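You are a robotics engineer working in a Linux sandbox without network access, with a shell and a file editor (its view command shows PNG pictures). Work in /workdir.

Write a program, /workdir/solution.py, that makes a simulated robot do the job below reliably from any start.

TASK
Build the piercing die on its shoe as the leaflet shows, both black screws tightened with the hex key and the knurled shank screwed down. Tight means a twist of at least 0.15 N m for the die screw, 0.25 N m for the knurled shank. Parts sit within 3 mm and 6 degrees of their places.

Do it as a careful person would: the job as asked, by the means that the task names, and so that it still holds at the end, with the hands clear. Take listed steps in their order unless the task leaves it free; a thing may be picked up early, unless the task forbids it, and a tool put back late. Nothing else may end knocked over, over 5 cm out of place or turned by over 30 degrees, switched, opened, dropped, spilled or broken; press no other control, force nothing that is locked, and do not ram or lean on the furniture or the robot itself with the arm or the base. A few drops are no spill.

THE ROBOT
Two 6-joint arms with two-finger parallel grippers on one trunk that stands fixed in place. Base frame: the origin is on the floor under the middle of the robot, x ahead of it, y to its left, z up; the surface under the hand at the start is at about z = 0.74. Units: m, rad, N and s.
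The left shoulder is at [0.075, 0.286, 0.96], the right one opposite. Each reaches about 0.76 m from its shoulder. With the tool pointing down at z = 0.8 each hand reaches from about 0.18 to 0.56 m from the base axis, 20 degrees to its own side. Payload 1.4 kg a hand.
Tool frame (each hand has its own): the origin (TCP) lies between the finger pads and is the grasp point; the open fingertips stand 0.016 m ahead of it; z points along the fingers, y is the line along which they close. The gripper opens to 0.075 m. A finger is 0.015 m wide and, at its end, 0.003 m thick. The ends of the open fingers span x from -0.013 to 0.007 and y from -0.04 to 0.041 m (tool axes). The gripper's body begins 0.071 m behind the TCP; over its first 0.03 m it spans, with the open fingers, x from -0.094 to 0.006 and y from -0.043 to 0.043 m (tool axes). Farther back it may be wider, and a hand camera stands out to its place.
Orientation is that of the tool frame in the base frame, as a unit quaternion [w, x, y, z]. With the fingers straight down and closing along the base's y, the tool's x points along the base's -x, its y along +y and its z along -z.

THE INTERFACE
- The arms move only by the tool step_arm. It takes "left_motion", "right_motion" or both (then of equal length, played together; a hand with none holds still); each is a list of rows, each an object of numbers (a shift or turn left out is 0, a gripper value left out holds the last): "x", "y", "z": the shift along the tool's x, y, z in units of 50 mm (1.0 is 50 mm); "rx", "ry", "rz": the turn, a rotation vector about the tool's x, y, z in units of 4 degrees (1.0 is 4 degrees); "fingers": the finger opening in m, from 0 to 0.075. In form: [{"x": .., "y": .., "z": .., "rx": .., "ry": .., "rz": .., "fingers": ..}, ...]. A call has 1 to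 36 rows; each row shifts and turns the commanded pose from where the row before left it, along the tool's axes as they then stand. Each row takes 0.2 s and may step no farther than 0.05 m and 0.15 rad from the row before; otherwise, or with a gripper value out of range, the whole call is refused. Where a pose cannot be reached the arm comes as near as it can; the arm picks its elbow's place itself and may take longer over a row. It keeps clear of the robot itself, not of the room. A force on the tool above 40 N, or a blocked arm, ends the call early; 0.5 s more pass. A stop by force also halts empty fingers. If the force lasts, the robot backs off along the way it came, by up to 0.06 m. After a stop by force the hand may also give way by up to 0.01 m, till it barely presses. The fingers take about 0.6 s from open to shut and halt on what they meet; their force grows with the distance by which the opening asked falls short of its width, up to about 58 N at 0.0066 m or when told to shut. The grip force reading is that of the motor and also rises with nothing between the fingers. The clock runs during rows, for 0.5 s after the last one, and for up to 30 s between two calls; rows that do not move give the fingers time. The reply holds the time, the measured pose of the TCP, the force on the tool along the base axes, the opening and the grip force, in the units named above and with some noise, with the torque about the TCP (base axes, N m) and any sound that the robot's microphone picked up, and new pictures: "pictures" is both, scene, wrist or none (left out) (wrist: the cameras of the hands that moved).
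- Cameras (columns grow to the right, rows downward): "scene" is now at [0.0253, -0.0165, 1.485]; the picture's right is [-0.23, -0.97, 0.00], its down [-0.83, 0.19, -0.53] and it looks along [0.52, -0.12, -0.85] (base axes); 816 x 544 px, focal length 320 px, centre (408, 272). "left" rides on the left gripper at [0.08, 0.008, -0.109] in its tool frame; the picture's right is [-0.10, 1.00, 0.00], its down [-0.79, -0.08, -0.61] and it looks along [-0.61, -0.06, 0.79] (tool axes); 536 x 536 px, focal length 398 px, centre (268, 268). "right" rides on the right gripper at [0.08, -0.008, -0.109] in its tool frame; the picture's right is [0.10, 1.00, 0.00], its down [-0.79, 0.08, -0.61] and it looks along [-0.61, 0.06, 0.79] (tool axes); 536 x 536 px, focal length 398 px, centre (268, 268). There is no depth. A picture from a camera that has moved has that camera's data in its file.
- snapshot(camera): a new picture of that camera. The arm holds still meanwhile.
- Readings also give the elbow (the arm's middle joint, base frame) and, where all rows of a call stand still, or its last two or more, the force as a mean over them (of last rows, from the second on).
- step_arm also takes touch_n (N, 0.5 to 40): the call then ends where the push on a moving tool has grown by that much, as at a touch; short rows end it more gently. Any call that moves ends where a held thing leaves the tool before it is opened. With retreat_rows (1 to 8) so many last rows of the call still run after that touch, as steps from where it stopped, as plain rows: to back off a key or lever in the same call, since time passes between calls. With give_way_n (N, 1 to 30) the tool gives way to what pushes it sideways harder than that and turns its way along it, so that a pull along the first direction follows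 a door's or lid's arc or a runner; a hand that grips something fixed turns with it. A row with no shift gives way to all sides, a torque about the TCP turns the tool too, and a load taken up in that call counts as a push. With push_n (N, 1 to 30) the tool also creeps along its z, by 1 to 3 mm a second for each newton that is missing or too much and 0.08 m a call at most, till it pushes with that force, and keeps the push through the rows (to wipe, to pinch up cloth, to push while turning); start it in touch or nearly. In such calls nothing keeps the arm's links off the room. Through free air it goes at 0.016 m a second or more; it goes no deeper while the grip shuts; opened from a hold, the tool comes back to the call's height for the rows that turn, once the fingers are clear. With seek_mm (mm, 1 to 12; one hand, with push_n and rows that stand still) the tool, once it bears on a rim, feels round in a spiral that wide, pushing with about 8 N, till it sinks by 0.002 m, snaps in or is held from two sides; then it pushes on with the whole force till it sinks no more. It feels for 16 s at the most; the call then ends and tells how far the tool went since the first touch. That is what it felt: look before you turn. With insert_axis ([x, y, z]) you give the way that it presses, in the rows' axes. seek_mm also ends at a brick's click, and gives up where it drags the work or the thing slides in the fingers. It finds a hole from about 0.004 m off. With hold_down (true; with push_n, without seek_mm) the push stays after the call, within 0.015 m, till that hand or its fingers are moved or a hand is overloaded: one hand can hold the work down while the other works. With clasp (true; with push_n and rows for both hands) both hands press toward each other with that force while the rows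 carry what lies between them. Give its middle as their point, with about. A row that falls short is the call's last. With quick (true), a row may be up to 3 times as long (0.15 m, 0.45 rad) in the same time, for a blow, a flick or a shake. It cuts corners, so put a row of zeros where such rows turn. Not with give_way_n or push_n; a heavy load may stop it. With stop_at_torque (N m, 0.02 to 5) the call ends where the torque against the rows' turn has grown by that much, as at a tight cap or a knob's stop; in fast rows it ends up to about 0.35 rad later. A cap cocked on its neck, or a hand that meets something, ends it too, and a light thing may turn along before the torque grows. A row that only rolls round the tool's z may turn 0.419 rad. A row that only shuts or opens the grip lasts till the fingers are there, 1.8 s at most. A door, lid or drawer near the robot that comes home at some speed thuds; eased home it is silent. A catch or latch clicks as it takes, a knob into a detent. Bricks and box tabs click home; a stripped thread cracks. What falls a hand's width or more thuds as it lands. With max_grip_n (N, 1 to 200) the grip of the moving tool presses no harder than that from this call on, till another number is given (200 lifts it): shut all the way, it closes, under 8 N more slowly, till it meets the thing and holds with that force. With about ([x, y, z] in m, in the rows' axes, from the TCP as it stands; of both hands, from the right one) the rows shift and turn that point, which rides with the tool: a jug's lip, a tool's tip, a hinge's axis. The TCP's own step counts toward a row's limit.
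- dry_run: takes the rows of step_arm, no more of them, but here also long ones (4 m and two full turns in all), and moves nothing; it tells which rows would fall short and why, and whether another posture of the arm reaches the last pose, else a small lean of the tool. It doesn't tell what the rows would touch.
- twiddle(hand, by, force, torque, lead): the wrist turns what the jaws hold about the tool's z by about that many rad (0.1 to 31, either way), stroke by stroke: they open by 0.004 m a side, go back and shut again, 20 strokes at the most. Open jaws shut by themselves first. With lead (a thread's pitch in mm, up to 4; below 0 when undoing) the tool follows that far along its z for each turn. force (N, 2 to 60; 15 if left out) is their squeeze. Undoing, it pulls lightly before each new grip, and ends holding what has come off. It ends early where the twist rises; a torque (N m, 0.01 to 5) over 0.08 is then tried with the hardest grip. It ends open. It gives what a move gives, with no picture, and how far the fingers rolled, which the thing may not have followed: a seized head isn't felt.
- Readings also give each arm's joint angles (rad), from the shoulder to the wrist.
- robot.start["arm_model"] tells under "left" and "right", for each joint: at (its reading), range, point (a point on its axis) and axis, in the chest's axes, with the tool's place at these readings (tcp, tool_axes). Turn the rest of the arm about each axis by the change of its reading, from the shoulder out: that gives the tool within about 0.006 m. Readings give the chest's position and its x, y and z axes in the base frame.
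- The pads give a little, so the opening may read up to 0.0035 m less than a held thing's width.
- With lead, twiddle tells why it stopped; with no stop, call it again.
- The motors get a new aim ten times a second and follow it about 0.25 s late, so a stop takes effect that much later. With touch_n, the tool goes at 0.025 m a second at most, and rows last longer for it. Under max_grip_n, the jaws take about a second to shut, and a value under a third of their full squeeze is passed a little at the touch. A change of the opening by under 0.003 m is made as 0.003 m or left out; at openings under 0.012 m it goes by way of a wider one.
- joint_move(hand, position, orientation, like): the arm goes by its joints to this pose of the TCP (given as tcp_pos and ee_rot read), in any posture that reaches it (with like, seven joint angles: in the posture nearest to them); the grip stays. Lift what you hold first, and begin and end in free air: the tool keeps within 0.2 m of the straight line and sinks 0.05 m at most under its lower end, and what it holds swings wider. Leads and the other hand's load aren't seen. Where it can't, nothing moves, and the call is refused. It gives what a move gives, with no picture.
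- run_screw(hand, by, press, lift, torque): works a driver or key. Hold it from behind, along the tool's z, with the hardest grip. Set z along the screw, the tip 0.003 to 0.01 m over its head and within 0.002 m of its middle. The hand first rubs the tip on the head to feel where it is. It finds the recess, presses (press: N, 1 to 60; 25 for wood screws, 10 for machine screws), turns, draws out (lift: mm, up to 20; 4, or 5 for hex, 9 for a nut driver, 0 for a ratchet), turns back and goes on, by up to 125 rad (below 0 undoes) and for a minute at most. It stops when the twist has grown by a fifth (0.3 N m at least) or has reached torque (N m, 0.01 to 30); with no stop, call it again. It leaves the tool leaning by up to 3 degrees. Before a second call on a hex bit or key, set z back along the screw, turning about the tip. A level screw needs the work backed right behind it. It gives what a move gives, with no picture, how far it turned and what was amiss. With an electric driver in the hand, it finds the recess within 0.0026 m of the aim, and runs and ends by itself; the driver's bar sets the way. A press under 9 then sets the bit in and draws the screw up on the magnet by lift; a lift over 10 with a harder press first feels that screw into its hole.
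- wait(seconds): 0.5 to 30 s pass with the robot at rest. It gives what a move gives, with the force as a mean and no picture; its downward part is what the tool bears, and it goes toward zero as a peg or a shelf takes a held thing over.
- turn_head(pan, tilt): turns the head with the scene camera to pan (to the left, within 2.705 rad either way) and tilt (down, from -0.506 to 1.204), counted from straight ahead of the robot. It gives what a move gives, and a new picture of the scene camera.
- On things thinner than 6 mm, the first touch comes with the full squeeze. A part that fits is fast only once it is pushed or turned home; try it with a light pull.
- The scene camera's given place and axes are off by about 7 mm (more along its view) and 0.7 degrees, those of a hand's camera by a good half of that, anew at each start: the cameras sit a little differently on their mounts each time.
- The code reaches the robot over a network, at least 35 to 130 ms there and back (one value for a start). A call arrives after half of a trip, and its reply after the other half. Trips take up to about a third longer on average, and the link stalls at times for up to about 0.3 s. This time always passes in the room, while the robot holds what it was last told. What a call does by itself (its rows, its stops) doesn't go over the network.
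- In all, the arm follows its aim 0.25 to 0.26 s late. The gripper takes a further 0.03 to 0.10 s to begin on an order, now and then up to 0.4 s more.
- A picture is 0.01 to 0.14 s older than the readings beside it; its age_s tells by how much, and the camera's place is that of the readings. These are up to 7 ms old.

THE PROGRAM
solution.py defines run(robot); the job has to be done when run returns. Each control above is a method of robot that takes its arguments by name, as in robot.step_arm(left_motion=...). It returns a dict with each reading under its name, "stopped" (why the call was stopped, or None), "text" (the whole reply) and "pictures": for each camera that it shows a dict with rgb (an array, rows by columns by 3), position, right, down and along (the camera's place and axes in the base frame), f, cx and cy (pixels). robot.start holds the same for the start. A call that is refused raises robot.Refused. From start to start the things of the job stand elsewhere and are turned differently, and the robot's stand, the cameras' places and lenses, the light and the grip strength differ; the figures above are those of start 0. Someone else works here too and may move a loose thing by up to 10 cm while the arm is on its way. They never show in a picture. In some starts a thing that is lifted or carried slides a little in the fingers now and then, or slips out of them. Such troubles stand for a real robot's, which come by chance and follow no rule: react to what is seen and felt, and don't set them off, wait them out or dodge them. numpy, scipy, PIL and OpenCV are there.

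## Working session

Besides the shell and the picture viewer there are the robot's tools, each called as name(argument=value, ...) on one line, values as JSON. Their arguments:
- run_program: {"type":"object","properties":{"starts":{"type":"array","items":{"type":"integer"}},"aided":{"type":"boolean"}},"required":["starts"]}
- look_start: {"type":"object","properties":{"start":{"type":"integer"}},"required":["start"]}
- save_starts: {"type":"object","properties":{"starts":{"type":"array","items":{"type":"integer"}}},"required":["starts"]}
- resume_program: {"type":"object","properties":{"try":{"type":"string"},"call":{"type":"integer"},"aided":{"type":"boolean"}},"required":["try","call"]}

Start 0 reads:
time_s: 0.0
left_tcp_pos: [0.266, 0.0684, 1.0103]
left_ee_rot: [0.003, 0.002, 1.0, 0.002]
left_contact_force: [-1.3, 0.5, 0.1]
left_ft_torque: [0.01, 0.03, 0.02]
left_gripper_width: 0.0749
left_grasp_force: 0.1
left_joint angles: [0.75, 0.271, 0.0, 1.396, 1.473, 1.578, 0.747]
left_elbow: [0.1259, 0.238, 1.2141]
right_tcp_pos: [0.2833, -0.1774, 0.9963]
right_ee_rot: [0.001, -0.002, 1.0, 0.003]
right_contact_force: [-0.8, 0.2, 0.4]
right_ft_torque: [0.0, 0.03, 0.01]
right_gripper_width: 0.0749
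right_grasp_force: 0.0
right_joint angles: [0.428, 0.08, 0.0, 1.677, 1.381, 1.567, 0.424]
right_elbow: [0.097, -0.2829, 1.223]
chest position: [0.0001, -0.0002, 0.9599]
chest axes: [[1.0, 0.0, 0.0], [0.0, 1.0, 0.0], [0.0, 0.0, 1.0]]
head pan, tilt: [-0.227, 1.012]
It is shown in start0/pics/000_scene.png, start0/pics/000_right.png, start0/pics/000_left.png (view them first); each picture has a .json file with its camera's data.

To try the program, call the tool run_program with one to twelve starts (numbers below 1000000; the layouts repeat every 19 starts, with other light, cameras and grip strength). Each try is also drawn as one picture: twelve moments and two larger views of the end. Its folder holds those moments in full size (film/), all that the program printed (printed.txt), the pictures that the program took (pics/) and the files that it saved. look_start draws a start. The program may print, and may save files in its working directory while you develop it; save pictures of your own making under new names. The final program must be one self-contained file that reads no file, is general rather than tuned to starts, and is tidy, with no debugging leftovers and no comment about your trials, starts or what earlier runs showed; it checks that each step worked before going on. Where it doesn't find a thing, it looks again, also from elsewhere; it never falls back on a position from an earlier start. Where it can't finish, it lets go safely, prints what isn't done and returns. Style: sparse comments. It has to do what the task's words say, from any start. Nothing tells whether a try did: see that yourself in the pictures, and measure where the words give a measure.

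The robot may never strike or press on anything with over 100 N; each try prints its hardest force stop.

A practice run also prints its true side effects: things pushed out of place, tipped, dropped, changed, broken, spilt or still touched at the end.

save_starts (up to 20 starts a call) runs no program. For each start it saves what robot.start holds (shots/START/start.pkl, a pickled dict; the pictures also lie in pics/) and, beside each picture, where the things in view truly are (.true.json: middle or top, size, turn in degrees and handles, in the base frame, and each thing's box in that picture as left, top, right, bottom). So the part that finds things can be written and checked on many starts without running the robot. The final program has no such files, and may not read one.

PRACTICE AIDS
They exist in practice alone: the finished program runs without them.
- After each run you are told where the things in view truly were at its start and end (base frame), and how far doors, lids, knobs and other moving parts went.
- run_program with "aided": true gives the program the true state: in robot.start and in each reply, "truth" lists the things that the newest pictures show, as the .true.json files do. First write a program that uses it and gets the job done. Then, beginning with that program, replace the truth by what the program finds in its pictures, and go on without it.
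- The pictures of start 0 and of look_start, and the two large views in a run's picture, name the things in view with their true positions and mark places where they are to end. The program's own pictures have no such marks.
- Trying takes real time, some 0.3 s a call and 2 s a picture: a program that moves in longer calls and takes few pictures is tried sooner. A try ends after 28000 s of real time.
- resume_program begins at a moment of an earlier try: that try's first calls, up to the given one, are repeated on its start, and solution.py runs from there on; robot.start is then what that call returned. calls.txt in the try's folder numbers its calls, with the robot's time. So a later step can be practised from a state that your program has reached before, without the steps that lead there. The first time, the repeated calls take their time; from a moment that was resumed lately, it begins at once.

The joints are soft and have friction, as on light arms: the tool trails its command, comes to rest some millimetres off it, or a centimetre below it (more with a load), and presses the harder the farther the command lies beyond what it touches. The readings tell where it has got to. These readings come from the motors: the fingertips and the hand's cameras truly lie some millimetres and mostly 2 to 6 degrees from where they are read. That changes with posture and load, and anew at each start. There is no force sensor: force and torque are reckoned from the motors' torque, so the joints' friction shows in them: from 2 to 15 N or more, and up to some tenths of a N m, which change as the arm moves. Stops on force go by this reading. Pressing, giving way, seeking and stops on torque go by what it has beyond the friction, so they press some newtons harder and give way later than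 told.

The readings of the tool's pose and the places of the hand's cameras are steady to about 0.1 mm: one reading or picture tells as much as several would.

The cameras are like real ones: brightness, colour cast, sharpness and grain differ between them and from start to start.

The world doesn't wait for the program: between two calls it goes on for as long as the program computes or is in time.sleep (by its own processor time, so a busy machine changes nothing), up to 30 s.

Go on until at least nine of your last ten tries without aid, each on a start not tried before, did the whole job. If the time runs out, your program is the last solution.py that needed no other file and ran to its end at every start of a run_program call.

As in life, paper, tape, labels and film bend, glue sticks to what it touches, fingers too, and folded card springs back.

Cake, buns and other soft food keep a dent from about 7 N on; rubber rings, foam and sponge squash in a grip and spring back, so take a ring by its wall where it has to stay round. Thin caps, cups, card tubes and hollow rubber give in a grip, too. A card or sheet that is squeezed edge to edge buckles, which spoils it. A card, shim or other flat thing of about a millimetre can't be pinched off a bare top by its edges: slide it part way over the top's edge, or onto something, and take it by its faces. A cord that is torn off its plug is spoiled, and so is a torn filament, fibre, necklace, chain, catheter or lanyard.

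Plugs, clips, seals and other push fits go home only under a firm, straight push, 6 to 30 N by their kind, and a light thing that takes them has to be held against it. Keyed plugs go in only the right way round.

```bash
cd /workdir; ls -laR . | head -50; cat start0/pics/*.json; nproc; free -g; python3 -V; pip list 2>/dev/null
```

```text
.:
total 16
drwxr-xr-x  4 agent agent 4096 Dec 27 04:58 .
drwxr-xr-x 22 root  root  4096 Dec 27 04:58 ..
drwxr-xr-x  2 agent agent 4096 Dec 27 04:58 pics
drwxr-xr-x  3 agent agent 4096 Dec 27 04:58 start0

./pics:
total 8
drwxr-xr-x 2 agent agent 4096 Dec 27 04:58 .
drwxr-xr-x 4 agent agent 4096 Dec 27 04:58 ..

./start0:
total 12
drwxr-xr-x 3 agent agent 4096 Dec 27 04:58 .
drwxr-xr-x 4 agent agent 4096 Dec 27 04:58 ..
drwxr-xr-x 2 agent agent 4096 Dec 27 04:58 pics

./start0/pics:
total 1392
drwxr-xr-x 2 agent agent   4096 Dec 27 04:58 .
drwxr-xr-x 3 agent agent   4096 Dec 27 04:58 ..
-rw-r--r-- 1 agent agent    197 Jan  1  1970 000_left.json
-rw-r--r-- 1 agent agent 452423 Jan  1  1970 000_left.png
-rw-r--r-- 1 agent agent    197 Jan  1  1970 000_right.json
-rw-r--r-- 1 agent agent 382557 Jan  1  1970 000_right.png
-rw-r--r-- 1 agent agent    198 Jan  1  1970 000_scene.json
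-rw-r--r-- 1 agent agent 563088 Jan  1  1970 000_scene.png
{"position": [0.185, 0.0761, 1.119], "right": [0.1032, 0.9947, 0.0045], "down": [0.7823, -0.0839, 0.6171], "along": [0.6143, -0.0602, -0.7868], "f": 397.9, "cx": 268.0, "cy": 268.0, "age_s": 0.022}{"position": [0.2016, -0.1854, 1.1058], "right": [-0.0994, 0.995, 0.0063], "down": [0.7854, 0.0746, 0.6144], "along": [0.6109, 0.066, -0.7889], "f": 397.9, "cx": 268.0, "cy": 268.0, "age_s": 0.016}{"position": [0.0253, -0.0165, 1.485], "right": [-0.225, -0.9744, 0.0], "down": [-0.8267, 0.1909, -0.5293], "along": [0.5157, -0.1191, -0.8485], "f": 319.8, "cx": 408.0, "cy": 272.0, "age_s": 0.024}2
               total        used        free      shared  buff/cache   available
Mem:               3           0           3           0           0           3
Swap:              0           0           0
Python 3.13.15
```

View /workdir/start0/pics/000_scene.png

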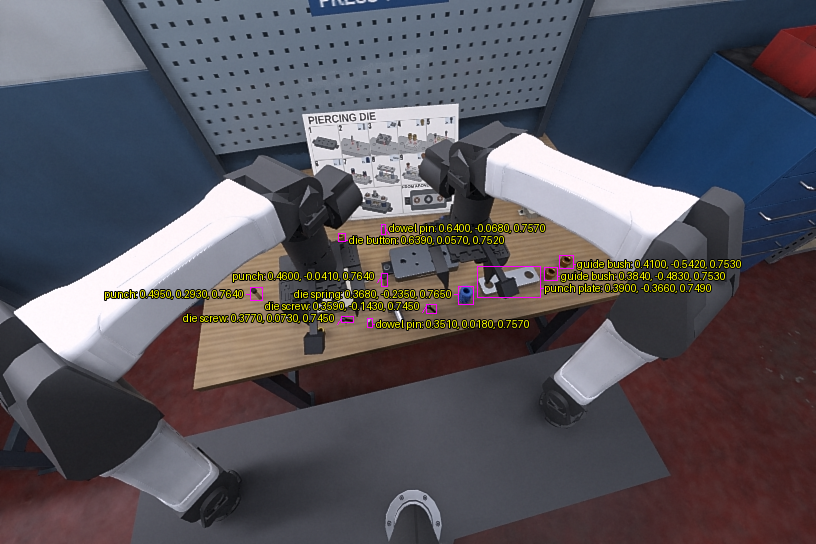

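View /workdir/start0/pics/000_right.png

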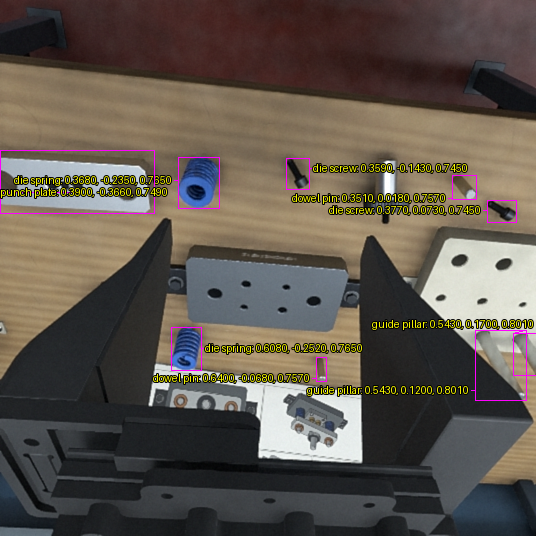

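View /workdir/start0/pics/000_left.png

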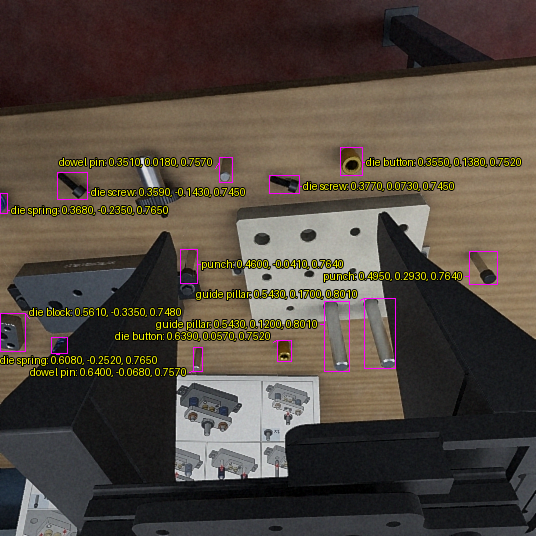

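save_starts(starts=[0,1,2,3,4,5,6,7,8,9,10,11,12,13,14,15,16,17,18])

```text
shots/0: start.pkl, pics/000_scene.true.json, pics/000_right.true.json, pics/000_left.true.json
shots/1: start.pkl, pics/000_scene.true.json, pics/000_right.true.json, pics/000_left.true.json
shots/2: start.pkl, pics/000_scene.true.json, pics/000_right.true.json, pics/000_left.true.json
shots/3: start.pkl, pics/000_scene.true.json, pics/000_right.true.json, pics/000_left.true.json
shots/4: start.pkl, pics/000_scene.true.json, pics/000_right.true.json, pics/000_left.true.json
shots/5: start.pkl, pics/000_scene.true.json, pics/000_right.true.json, pics/000_left.true.json
shots/6: start.pkl, pics/000_scene.true.json, pics/000_right.true.json, pics/000_left.true.json
shots/7: start.pkl, pics/000_scene.true.json, pics/000_right.true.json, pics/000_left.true.json
shots/8: start.pkl, pics/000_scene.true.json, pics/000_right.true.json, pics/000_left.true.json
shots/9: start.pkl, pics/000_scene.true.json, pics/000_right.true.json, pics/000_left.true.json
shots/10: start.pkl, pics/000_scene.true.json, pics/000_right.true.json, pics/000_left.true.json
shots/11: start.pkl, pics/000_scene.true.json, pics/000_right.true.json, pics/000_left.true.json
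shots/12: start.pkl, pics/000_scene.true.json, pics/000_right.true.json, pics/000_left.true.json
shots/13: start.pkl, pics/000_scene.true.json, pics/000_right.true.json, pics/000_left.true.json
shots/14: start.pkl, pics/000_scene.true.json, pics/000_right.true.json, pics/000_left.true.json
shots/15: start.pkl, pics/000_scene.true.json, pics/000_right.true.json, pics/000_left.true.json
shots/16: start.pkl, pics/000_scene.true.json, pics/000_right.true.json, pics/000_left.true.json
shots/17: start.pkl, pics/000_scene.true.json, pics/000_right.true.json, pics/000_left.true.json
shots/18: start.pkl, pics/000_scene.true.json, pics/000_right.true.json, pics/000_left.true.json
```

look_start(start=1)

```text
time_s: 0.0
left_tcp_pos: [0.276, 0.4372, 0.9605]
left_ee_rot: [-0.002, -0.003, 1.0, 0.005]
left_contact_force: [0.0, -0.5, -0.4]
left_ft_torque: [0.03, -0.04, 0.02]
left_gripper_width: 0.075
left_grasp_force: 0.0
left_joint angles: [-0.48, 0.086, 0.0, 1.813, 1.241, 1.581, -0.476]
left_elbow: [0.0978, 0.3201, 1.223]
right_tcp_pos: [0.3357, -0.208, 0.9629]
right_ee_rot: [0.002, -0.003, 1.0, 0.004]
right_contact_force: [-0.2, 0.2, -0.5]
right_ft_torque: [0.01, 0.04, -0.01]
right_gripper_width: 0.075
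right_grasp_force: 0.0
right_joint angles: [0.278, 0.229, 0.0, 1.637, 1.271, 1.564, 0.272]
right_elbow: [0.137, -0.2781, 1.217]
chest position: [-0.0001, -0.0, 0.96]
chest axes: [[1.0, 0.0, 0.0], [0.0, 1.0, 0.0], [0.0, 0.0, 1.0]]
head pan, tilt: [-0.129, 0.894]
pictures: runs/002_start1/pics/000_scene.png, runs/002_start1/pics/000_right.png, runs/002_start1/pics/000_left.png
```

```bash
cd /workdir; ls shots/0 shots/0/pics; cat shots/0/pics/*.true.json; python3 -c "
import pickle
d=pickle.load(open('shots/0/start.pkl','rb'))
for k,v in d.items():
    if k=='pictures':
        for c,p in v.items(): print(c,{a:(b if a!='rgb' else b.shape) for a,b in p.items()})
    else: print(k,repr(v))
"; python3 -c "import cv2,scipy,numpy,PIL;print(cv2.__version__,scipy.__version__,numpy.__version__,PIL.__version__)"; python3 -c "import torch" ; python3 -c "import matplotlib"; python3 -c "import sklearn"; which gcc g++ cc clang
```

```text
shots/0:
pics
start.pkl

shots/0/pics:
000_left.json
000_left.png
000_left.true.json
000_right.json
000_right.png
000_right.true.json
000_scene.json
000_scene.png
000_scene.true.json
{"time_s": 0.0, "things": [{"name": "guide pillar", "centre": [0.543, 0.17, 0.801], "size": [0.016, 0.016, 0.11], "yaw": -90.0, "tilt": 0, "foot_top_z": [0.746, 0.856], "box": [364, 298, 395, 368]}, {"name": "dowel pin", "centre": [0.351, 0.018, 0.757], "size": [0.01, 0.01, 0.035], "yaw": 85.0, "tilt": 0, "foot_top_z": [0.74, 0.775], "box": [219, 157, 232, 182]}, {"name": "die button", "centre": [0.639, 0.057, 0.752], "size": [0.019, 0.019, 0.025], "yaw": 127.0, "tilt": 0, "foot_top_z": [0.74, 0.765], "box": [277, 340, 291, 361]}, {"name": "die spring", "centre": [0.608, -0.252, 0.765], "size": [0.032, 0.032, 0.05], "yaw": 170.0, "tilt": 0, "foot_top_z": [0.74, 0.79], "box":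 [51, 337, 67, 353]}, {"name": "guide bush", "centre": [0.384, -0.483, 0.753], "size": [0.03, 0.03, 0.027], "yaw": 12.0, "tilt": 0, "foot_top_z": [0.74, 0.767]}, {"name": "punch", "centre": [0.46, -0.041, 0.764], "size": [0.014, 0.014, 0.047], "yaw": 135.0, "tilt": 0, "foot_top_z": [0.74, 0.787], "box": [180, 249, 197, 283]}, {"name": "guide pillar", "centre": [0.543, 0.12, 0.801], "size": [0.016, 0.016, 0.11], "yaw": -90.0, "tilt": 0, "foot_top_z": [0.746, 0.856], "box": [324, 301, 349, 371]}, {"name": "dowel pin", "centre": [0.64, -0.068, 0.757], "size": [0.01, 0.01, 0.035], "yaw": 45.0, "tilt": 0, "foot_top_z": [0.74, 0.775], "box": [193, 347, 202, 371]}, {"name": "die button", "centre": [0.355, 0.138, 0.752], "size": [0.019, 0.019, 0.025], "yaw": -172.0, "tilt": 0, "foot_top_z": [0.74, 0.765], "box": [340, 147, 362, 175]}, {"name": "die spring", "centre": [0.368, -0.235, 0.765], "size": [0.032, 0.032, 0.05], "yaw": -133.0, "tilt": 0, "foot_top_z": [0.74, 0.79], "box": [0, 193, 7, 213]}, {"name": "guide bush", "centre": [0.41, -0.542, 0.753], "size": [0.03, 0.03, 0.027], "yaw": 16.0, "tilt": 0, "foot_top_z": [0.74, 0.767]}, {"name": "punch", "centre": [0.495, 0.293, 0.764], "size": [0.014, 0.014, 0.047], "yaw": -67.0, "tilt": 0, "foot_top_z": [0.74, 0.787], "box": [469, 251, 497, 284]}, {"name": "die block", "centre": [0.561, -0.335, 0.748], "size": [0.068, 0.056, 0.016], "yaw": -111.0, "tilt": 0, "foot_top_z": [0.74, 0.756], "box": [0, 313, 25, 351]}, {"name": "punch plate", "centre": [0.39, -0.366, 0.749], "size": [0.16, 0.05, 0.018], "yaw": 92.0, "tilt": 0, "foot_top_z": [0.74, 0.758]}, {"name": "die screw", "centre": [0.377, 0.073, 0.745], "size": [0.013, 0.013, 0.029], "yaw": -111.0, "tilt": 81, "foot_top_z": [0.737, 0.754], "box": [269, 175, 299, 193]}, {"name":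 "die screw", "centre": [0.359, -0.143, 0.745], "size": [0.013, 0.013, 0.029], "yaw": -143.0, "tilt": 81, "foot_top_z": [0.737, 0.754], "box": [57, 172, 87, 199]}]}{"time_s": 0.0, "things": [{"name": "guide pillar", "centre": [0.543, 0.17, 0.801], "size": [0.016, 0.016, 0.11], "yaw": -90.0, "tilt": 0, "foot_top_z": [0.746, 0.856], "box": [513, 333, 536, 375]}, {"name": "dowel pin", "centre": [0.351, 0.018, 0.757], "size": [0.01, 0.01, 0.035], "yaw": 85.0, "tilt": 0, "foot_top_z": [0.74, 0.775], "box": [452, 175, 476, 199]}, {"name": "die button", "centre": [0.639, 0.057, 0.752], "size": [0.019, 0.019, 0.025], "yaw": 127.0, "tilt": 0, "foot_top_z": [0.74, 0.765]}, {"name": "die spring", "centre": [0.608, -0.252, 0.765], "size": [0.032, 0.032, 0.05], "yaw": 170.0, "tilt": 0, "foot_top_z": [0.74, 0.79], "box": [171, 327, 201, 370]}, {"name": "guide bush", "centre": [0.384, -0.483, 0.753], "size": [0.03, 0.03, 0.027], "yaw": 12.0, "tilt": 0, "foot_top_z": [0.74, 0.767]}, {"name": "punch", "centre": [0.46, -0.041, 0.764], "size": [0.014, 0.014, 0.047], "yaw": 135.0, "tilt": 0, "foot_top_z": [0.74, 0.787]}, {"name": "guide pillar", "centre": [0.543, 0.12, 0.801], "size": [0.016, 0.016, 0.11], "yaw": -90.0, "tilt": 0, "foot_top_z": [0.746, 0.856], "box": [475, 330, 526, 400]}, {"name": "dowel pin", "centre": [0.64, -0.068, 0.757], "size": [0.01, 0.01, 0.035], "yaw": 45.0, "tilt": 0, "foot_top_z": [0.74, 0.775], "box": [316, 357, 326, 381]}, {"name": "die button", "centre": [0.355, 0.138, 0.752], "size": [0.019, 0.019, 0.025], "yaw": -172.0, "tilt": 0, "foot_top_z": [0.74, 0.765]}, {"name": "die spring", "centre": [0.368, -0.235, 0.765], "size": [0.032, 0.032, 0.05], "yaw": -133.0, "tilt": 0, "foot_top_z": [0.74, 0.79], "box": [178, 157, 219, 208]}, {"name": "guide bush", "centre":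 [0.41, -0.542, 0.753], "size": [0.03, 0.03, 0.027], "yaw": 16.0, "tilt": 0, "foot_top_z": [0.74, 0.767]}, {"name": "punch", "centre": [0.495, 0.293, 0.764], "size": [0.014, 0.014, 0.047], "yaw": -67.0, "tilt": 0, "foot_top_z": [0.74, 0.787]}, {"name": "die block", "centre": [0.561, -0.335, 0.748], "size": [0.068, 0.056, 0.016], "yaw": -111.0, "tilt": 0, "foot_top_z": [0.74, 0.756]}, {"name": "punch plate", "centre": [0.39, -0.366, 0.749], "size": [0.16, 0.05, 0.018], "yaw": 92.0, "tilt": 0, "foot_top_z": [0.74, 0.758], "box": [0, 150, 154, 213]}, {"name": "die screw", "centre": [0.377, 0.073, 0.745], "size": [0.013, 0.013, 0.029], "yaw": -111.0, "tilt": 81, "foot_top_z": [0.737, 0.754], "box": [487, 200, 516, 222]}, {"name": "die screw", "centre": [0.359, -0.143, 0.745], "size": [0.013, 0.013, 0.029], "yaw": -143.0, "tilt": 81, "foot_top_z": [0.737, 0.754], "box": [286, 158, 309, 189]}]}{"time_s": 0.0, "things": [{"name": "guide pillar", "centre": [0.543, 0.17, 0.801], "size": [0.016, 0.016, 0.11], "yaw": -90.0, "tilt": 0, "foot_top_z": [0.746, 0.856]}, {"name": "dowel pin", "centre": [0.351, 0.018, 0.757], "size": [0.01, 0.01, 0.035], "yaw": 85.0, "tilt": 0, "foot_top_z": [0.74, 0.775], "box": [367, 318, 372, 327]}, {"name": "die button", "centre": [0.639, 0.057, 0.752], "size": [0.019, 0.019, 0.025], "yaw": 127.0, "tilt": 0, "foot_top_z": [0.74, 0.765], "box": [338, 233, 345, 241]}, {"name": "die spring", "centre": [0.608, -0.252, 0.765], "size": [0.032, 0.032, 0.05], "yaw": 170.0, "tilt": 0, "foot_top_z": [0.74, 0.79]}, {"name": "guide bush", "centre": [0.384, -0.483, 0.753], "size": [0.03, 0.03, 0.027], "yaw": 12.0, "tilt": 0, "foot_top_z": [0.74, 0.767], "box": [544, 267, 557, 280]}, {"name": "punch", "centre": [0.46, -0.041, 0.764], "size": [0.014, 0.014, 0.047],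 "yaw": 135.0, "tilt": 0, "foot_top_z": [0.74, 0.787], "box": [381, 273, 387, 286]}, {"name": "guide pillar", "centre": [0.543, 0.12, 0.801], "size": [0.016, 0.016, 0.11], "yaw": -90.0, "tilt": 0, "foot_top_z": [0.746, 0.856]}, {"name": "dowel pin", "centre": [0.64, -0.068, 0.757], "size": [0.01, 0.01, 0.035], "yaw": 45.0, "tilt": 0, "foot_top_z": [0.74, 0.775], "box": [381, 224, 385, 234]}, {"name": "die button", "centre": [0.355, 0.138, 0.752], "size": [0.019, 0.019, 0.025], "yaw": -172.0, "tilt": 0, "foot_top_z": [0.74, 0.765]}, {"name": "die spring", "centre": [0.368, -0.235, 0.765], "size": [0.032, 0.032, 0.05], "yaw": -133.0, "tilt": 0, "foot_top_z": [0.74, 0.79], "box": [458, 286, 473, 304]}, {"name": "guide bush", "centre": [0.41, -0.542, 0.753], "size": [0.03, 0.03, 0.027], "yaw": 16.0, "tilt": 0, "foot_top_z": [0.74, 0.767], "box": [559, 255, 573, 268]}, {"name": "punch", "centre": [0.495, 0.293, 0.764], "size": [0.014, 0.014, 0.047], "yaw": -67.0, "tilt": 0, "foot_top_z": [0.74, 0.787], "box": [250, 287, 262, 300]}, {"name": "die block", "centre": [0.561, -0.335, 0.748], "size": [0.068, 0.056, 0.016], "yaw": -111.0, "tilt": 0, "foot_top_z": [0.74, 0.756]}, {"name": "punch plate", "centre": [0.39, -0.366, 0.749], "size": [0.16, 0.05, 0.018], "yaw": 92.0, "tilt": 0, "foot_top_z": [0.74, 0.758], "box": [477, 266, 540, 297]}, {"name": "die screw", "centre": [0.377, 0.073, 0.745], "size": [0.013, 0.013, 0.029], "yaw": -111.0, "tilt": 81, "foot_top_z": [0.737, 0.754], "box": [341, 316, 353, 322]}, {"name": "die screw", "centre": [0.359, -0.143, 0.745], "size": [0.013, 0.013, 0.029], "yaw": -143.0, "tilt": 81, "foot_top_z": [0.737, 0.754], "box": [426, 304, 436, 313]}]}stopped None
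text 'time_s: 0.0\nleft_tcp_pos: [0.266, 0.0684, 1.0103]\nleft_ee_rot: [0.003, 0.002, 1.0, 0.002]\nleft_contact_force: [-1.3, 0.5, 0.1]\nleft_ft_torque: [0.01, 0.03, 0.02]\nleft_gripper_width: 0.0749\nleft_grasp_force: 0.1\nleft_joint angles: [0.75, 0.271, 0.0, 1.396, 1.473, 1.578, 0.747]\nleft_elbow: [0.1259, 0.238, 1.2141]\nright_tcp_pos: [0.2833, -0.1774, 0.9963]\nright_ee_rot: [0.001, -0.002, 1.0, 0.003]\nright_contact_force: [-0.8, 0.2, 0.4]\nright_ft_torque: [0.0, 0.03, 0.01]\nright_gripper_width: 0.0749\nright_grasp_force: 0.0\nright_joint angles: [0.428, 0.08, 0.0, 1.677, 1.381, 1.567, 0.424]\nright_elbow: [0.097, -0.2829, 1.223]\nchest position: [0.0001, -0.0002, 0.9599]\nchest axes: [[1.0, 0.0, 0.0], [0.0, 1.0, 0.0], [0.0, 0.0, 1.0]]\nhead pan, tilt: [-0.227, 1.012]'
time_s 0.0
left_tcp_pos [0.266, 0.0684, 1.0103]
left_ee_rot [0.003, 0.002, 1.0, 0.002]
left_contact_force [-1.3, 0.5, 0.1]
left_ft_torque [0.01, 0.03, 0.02]
left_gripper_width 0.0749
left_grasp_force 0.1
left_joint angles [0.75, 0.271, 0.0, 1.396, 1.473, 1.578, 0.747]
left_elbow [0.1259, 0.238, 1.2141]
right_tcp_pos [0.2833, -0.1774, 0.9963]
right_ee_rot [0.001, -0.002, 1.0, 0.003]
right_contact_force [-0.8, 0.2, 0.4]
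right_ft_torque [0.0, 0.03, 0.01]
right_gripper_width 0.0749
right_grasp_force 0.0
right_joint angles [0.428, 0.08, 0.0, 1.677, 1.381, 1.567, 0.424]
right_elbow [0.097, -0.2829, 1.223]
chest position [0.0001, -0.0002, 0.9599]
chest axes [[1.0, 0.0, 0.0], [0.0, 1.0, 0.0], [0.0, 0.0, 1.0]]
head pan, tilt [-0.227, 1.012]
scene {'position': array([ 0.0253, -0.0165,  1.485 ]), 'right': array([-0.225 , -0.9744,  0.    ]), 'down': array([-0.8267,  0.1909, -0.5293]), 'along': array([ 0.5157, -0.1191, -0.8485]), 'f': 319.8, 'cx': 408.0, 'cy': 272.0, 'age_s': 0.024, 'rgb': (544, 816, 3)}
right {'position': array([ 0.2016, -0.1854,  1.1058]), 'right': array([-0.0994,  0.995 ,  0.0063]), 'down': array([0.7854, 0.0746, 0.6144]), 'along': array([ 0.6109,  0.066 , -0.7889]), 'f': 397.9, 'cx': 268.0, 'cy': 268.0, 'age_s': 0.016, 'rgb': (536, 536, 3)}
left {'position': array([0.185 , 0.0761, 1.119 ]), 'right': array([0.1032, 0.9947, 0.0045]), 'down': array([ 0.7823, -0.0839,  0.6171]), 'along': array([ 0.6143, -0.0602, -0.7868]), 'f': 397.9, 'cx': 268.0, 'cy': 268.0, 'age_s': 0.022, 'rgb': (536, 536, 3)}
arm_model {'left': {'at': [0.75084, 0.27, 0.0, 1.39591, 1.47271, 1.57725, 0.74648], 'range': [[-2.58309, 3.01942], [-1.53589, 2.05949], [0.0, 0.0], [0.03491, 3.05433], [-1.53589, 1.53589], [0.03491, 3.10669], [-2.05949, 2.05949]], 'point': [[0.06, 0.3, -0.0409], [0.0746, 0.2863, 0.0], [0.0746, 0.2863, 0.0], [0.1261, 0.2383, 0.2544], [0.3086, 0.068, 0.2909], [0.3376, 0.0409, 0.217], [0.309, 0.068, 0.1816]], 'axis': [[0.0, 0.0, -1.0], [0.6822, 0.7311, 0.0], [0.0, 0.0, 0.0], [0.6822, 0.7311, 0.0], [0.6822, 0.7311, 0.0], [0.7311, -0.6822, 0.003], [-0.0066, -0.0027, 1.0]], 'slides': [False, False, False, False, False, False, False], 'tcp': [0.2659, 0.0685, 0.0503], 'tool_axes': [[-1.0, 0.0044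, -0.0065], [0.0043, 1.0, 0.0027], [0.0066, 0.0027, -1.0]]}, 'right': {'at': [0.42813, 0.07994, 0.0, 1.67779, 1.37968, 1.56661, 0.42481], 'range': [[-2.58309, 3.01942], [-1.53589, 2.05949], [0.0, 0.0], [0.03491, 3.05433], [-1.53589, 1.53589], [0.03491, 3.10669], [-2.05949, 2.05949]], 'point': [[0.06, -0.3, -0.0409], [0.0782, -0.2917, 0.0], [0.0782, -0.2917, 0.0], [0.0974, -0.2829, 0.2632], [0.3265, -0.1784, 0.2766], [0.3627, -0.1619, 0.2028], [0.3269, -0.1781, 0.1673]], 'axis': [[0.0, 0.0, 1.0], [-0.4151, 0.9098, 0.0], [0.0, 0.0, 0.0], [-0.4151, 0.9098, 0.0], [-0.4151, 0.9098, 0.0], [-0.9098, -0.4151, -0.0043], [0.0021, 0.0056, -1.0]], 'slides': [False, False, False, False, False, False, False], 'tcp': [0.2832, -0.1775, 0.0362], 'tool_axes': [[-1.0, -0.0033, -0.0021], [-0.0033, 1.0, 0.0056], [0.0021, 0.0056, -1.0]]}}
4.12.0 1.16.1 2.3.5 12.3.0Traceback (most recent call last):
  File "<string>", line 1, in <module>
    import torch
ModuleNotFoundError: No module named 'torch'
Traceback (most recent call last):
  File "<string>", line 1, in <module>
    import matplotlib
ModuleNotFoundError: No module named 'matplotlib'
Traceback (most recent call last):
  File "<string>", line 1, in <module>
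    import sklearn
ModuleNotFoundError: No module named 'sklearn'
which: no gcc in (/usr/local/sbin:/usr/local/bin:/usr/sbin:/usr/bin:/sbin:/bin)
which: no g++ in (/usr/local/sbin:/usr/local/bin:/usr/sbin:/usr/bin:/sbin:/bin)
which: no cc in (/usr/local/sbin:/usr/local/bin:/usr/sbin:/usr/bin:/sbin:/bin)
which: no clang in (/usr/local/sbin:/usr/local/bin:/usr/sbin:/usr/bin:/sbin:/bin)
```

View /workdir/runs/002_start1/pics/000_scene.png

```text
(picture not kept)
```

```bash
cd /workdir; mkdir -p dev v; cat > dev/mont.py <<'E'
import sys,cv2,numpy as np
def mont(ims,cols,out):
    h=max(i.shape[0] for i in ims);w=max(i.shape[1] for i in ims)
    rows=(len(ims)+cols-1)//cols
    M=np.zeros((rows*h,cols*w,3),np.uint8)
    for k,i in enumerate(ims):
        M[k//cols*h:k//cols*h+i.shape[0],k%cols*w:k%cols*w+i.shape[1]]=i
    cv2.imwrite(out,M)
if __name__=='__main__':
    mont([cv2.imread(f) for f in sys.argv[3:]],int(sys.argv[2]),sys.argv[1])
E
python3 - <<'E'
import pickle,cv2,sys,json
sys.path.insert(0,'dev')
from mont import mont
ims=[]
for s in range(19):
    d=pickle.load(open(f'shots/{s}/start.pkl','rb'))
    im=d['pictures']['scene']['rgb'][:,:,::-1][90:470,100:720].copy()
    cv2.putText(im,str(s),(5,25),0,1,(0,255,255),2)
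    ims.append(im)
mont(ims[:9],3,'v/a.png');mont(ims[9:],3,'v/b.png')
names=set()
for s in range(19):
    T={}
    for c in ['scene','left','right']:
        for t in json.load(open(f'shots/{s}/pics/000_{c}.true.json'))['things']:
            T[(t['name'],tuple(t['centre']))]=t
    print(s,len(T))
    for t in T.values():
        k=(t['name'],tuple(t['size']),t['tilt'],tuple(t['foot_top_z']),tuple(k for k in t if k!='box'))
        names.add(k)
for n in sorted(names):print(n)
E
```

```text
0 16
1 16
2 16
3 16
4 15
5 16
6 16
7 16
8 16
9 16
10 15
11 16
12 16
13 16
14 16
15 16
16 16
17 16
18 16
('die block', (0.068, 0.056, 0.016), 0, (0.74, 0.756), ('name', 'centre', 'size', 'yaw', 'tilt', 'foot_top_z'))
('die button', (0.019, 0.019, 0.025), 0, (0.74, 0.765), ('name', 'centre', 'size', 'yaw', 'tilt', 'foot_top_z'))
('die button', (0.019, 0.019, 0.025), 87, (0.735, 0.762), ('name', 'centre', 'size', 'yaw', 'tilt', 'foot_top_z'))
('die screw', (0.013, 0.013, 0.029), 81, (0.735, 0.755), ('name', 'centre', 'size', 'yaw', 'tilt', 'foot_top_z'))
('die screw', (0.013, 0.013, 0.029), 81, (0.737, 0.754), ('name', 'centre', 'size', 'yaw', 'tilt', 'foot_top_z'))
('die spring', (0.032, 0.032, 0.05), 0, (0.74, 0.79), ('name', 'centre', 'size', 'yaw', 'tilt', 'foot_top_z'))
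('dowel pin', (0.01, 0.01, 0.035), 0, (0.74, 0.775), ('name', 'centre', 'size', 'yaw', 'tilt', 'foot_top_z'))
('dowel pin', (0.01, 0.01, 0.035), 90, (0.738, 0.752), ('name', 'centre', 'size', 'yaw', 'tilt', 'foot_top_z'))
('dowel pin', (0.01, 0.01, 0.035), 90, (0.739, 0.751), ('name', 'centre', 'size', 'yaw', 'tilt', 'foot_top_z'))
('guide bush', (0.03, 0.03, 0.027), 0, (0.74, 0.767), ('name', 'centre', 'size', 'yaw', 'tilt', 'foot_top_z'))
('guide pillar', (0.016, 0.016, 0.11), 0, (0.746, 0.856), ('name', 'centre', 'size', 'yaw', 'tilt', 'foot_top_z'))
('knurled shank', (0.044, 0.044, 0.063), 0, (0.749, 0.812), ('name', 'centre', 'size', 'yaw', 'tilt', 'foot_top_z'))
('knurled shank', (0.044, 0.044, 0.063), 108, (0.719, 0.798), ('name', 'centre', 'size', 'yaw', 'tilt', 'foot_top_z'))
('knurled shank', (0.044, 0.044, 0.063), 108, (0.72, 0.797), ('name', 'centre', 'size', 'yaw', 'tilt', 'foot_top_z'))
('knurled shank', (0.044, 0.044, 0.063), 108, (0.725, 0.792), ('name', 'centre', 'size', 'yaw', 'tilt', 'foot_top_z'))
('knurled shank', (0.044, 0.044, 0.063), 108, (0.725, 0.793), ('name', 'centre', 'size', 'yaw', 'tilt', 'foot_top_z'))
('knurled shank', (0.044, 0.044, 0.063), 108, (0.726, 0.792), ('name', 'centre', 'size', 'yaw', 'tilt', 'foot_top_z'))
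('knurled shank', (0.044, 0.044, 0.063), 108, (0.728, 0.79), ('name', 'centre', 'size', 'yaw', 'tilt', 'foot_top_z'))
('leaflet', (0.42, 0.193, 0.265), 0, (0.74, 1.005), ('name', 'centre', 'size', 'yaw', 'tilt', 'foot_top_z'))
('punch', (0.014, 0.014, 0.047), 0, (0.74, 0.787), ('name', 'centre', 'size', 'yaw', 'tilt', 'foot_top_z'))
('punch plate', (0.16, 0.05, 0.018), 0, (0.74, 0.758), ('name', 'centre', 'size', 'yaw', 'tilt', 'foot_top_z'))
('red hex key', (0.08, 0.018, 0.118), 0, (0.746, 0.864), ('name', 'centre', 'size', 'yaw', 'tilt', 'foot_top_z'))
```

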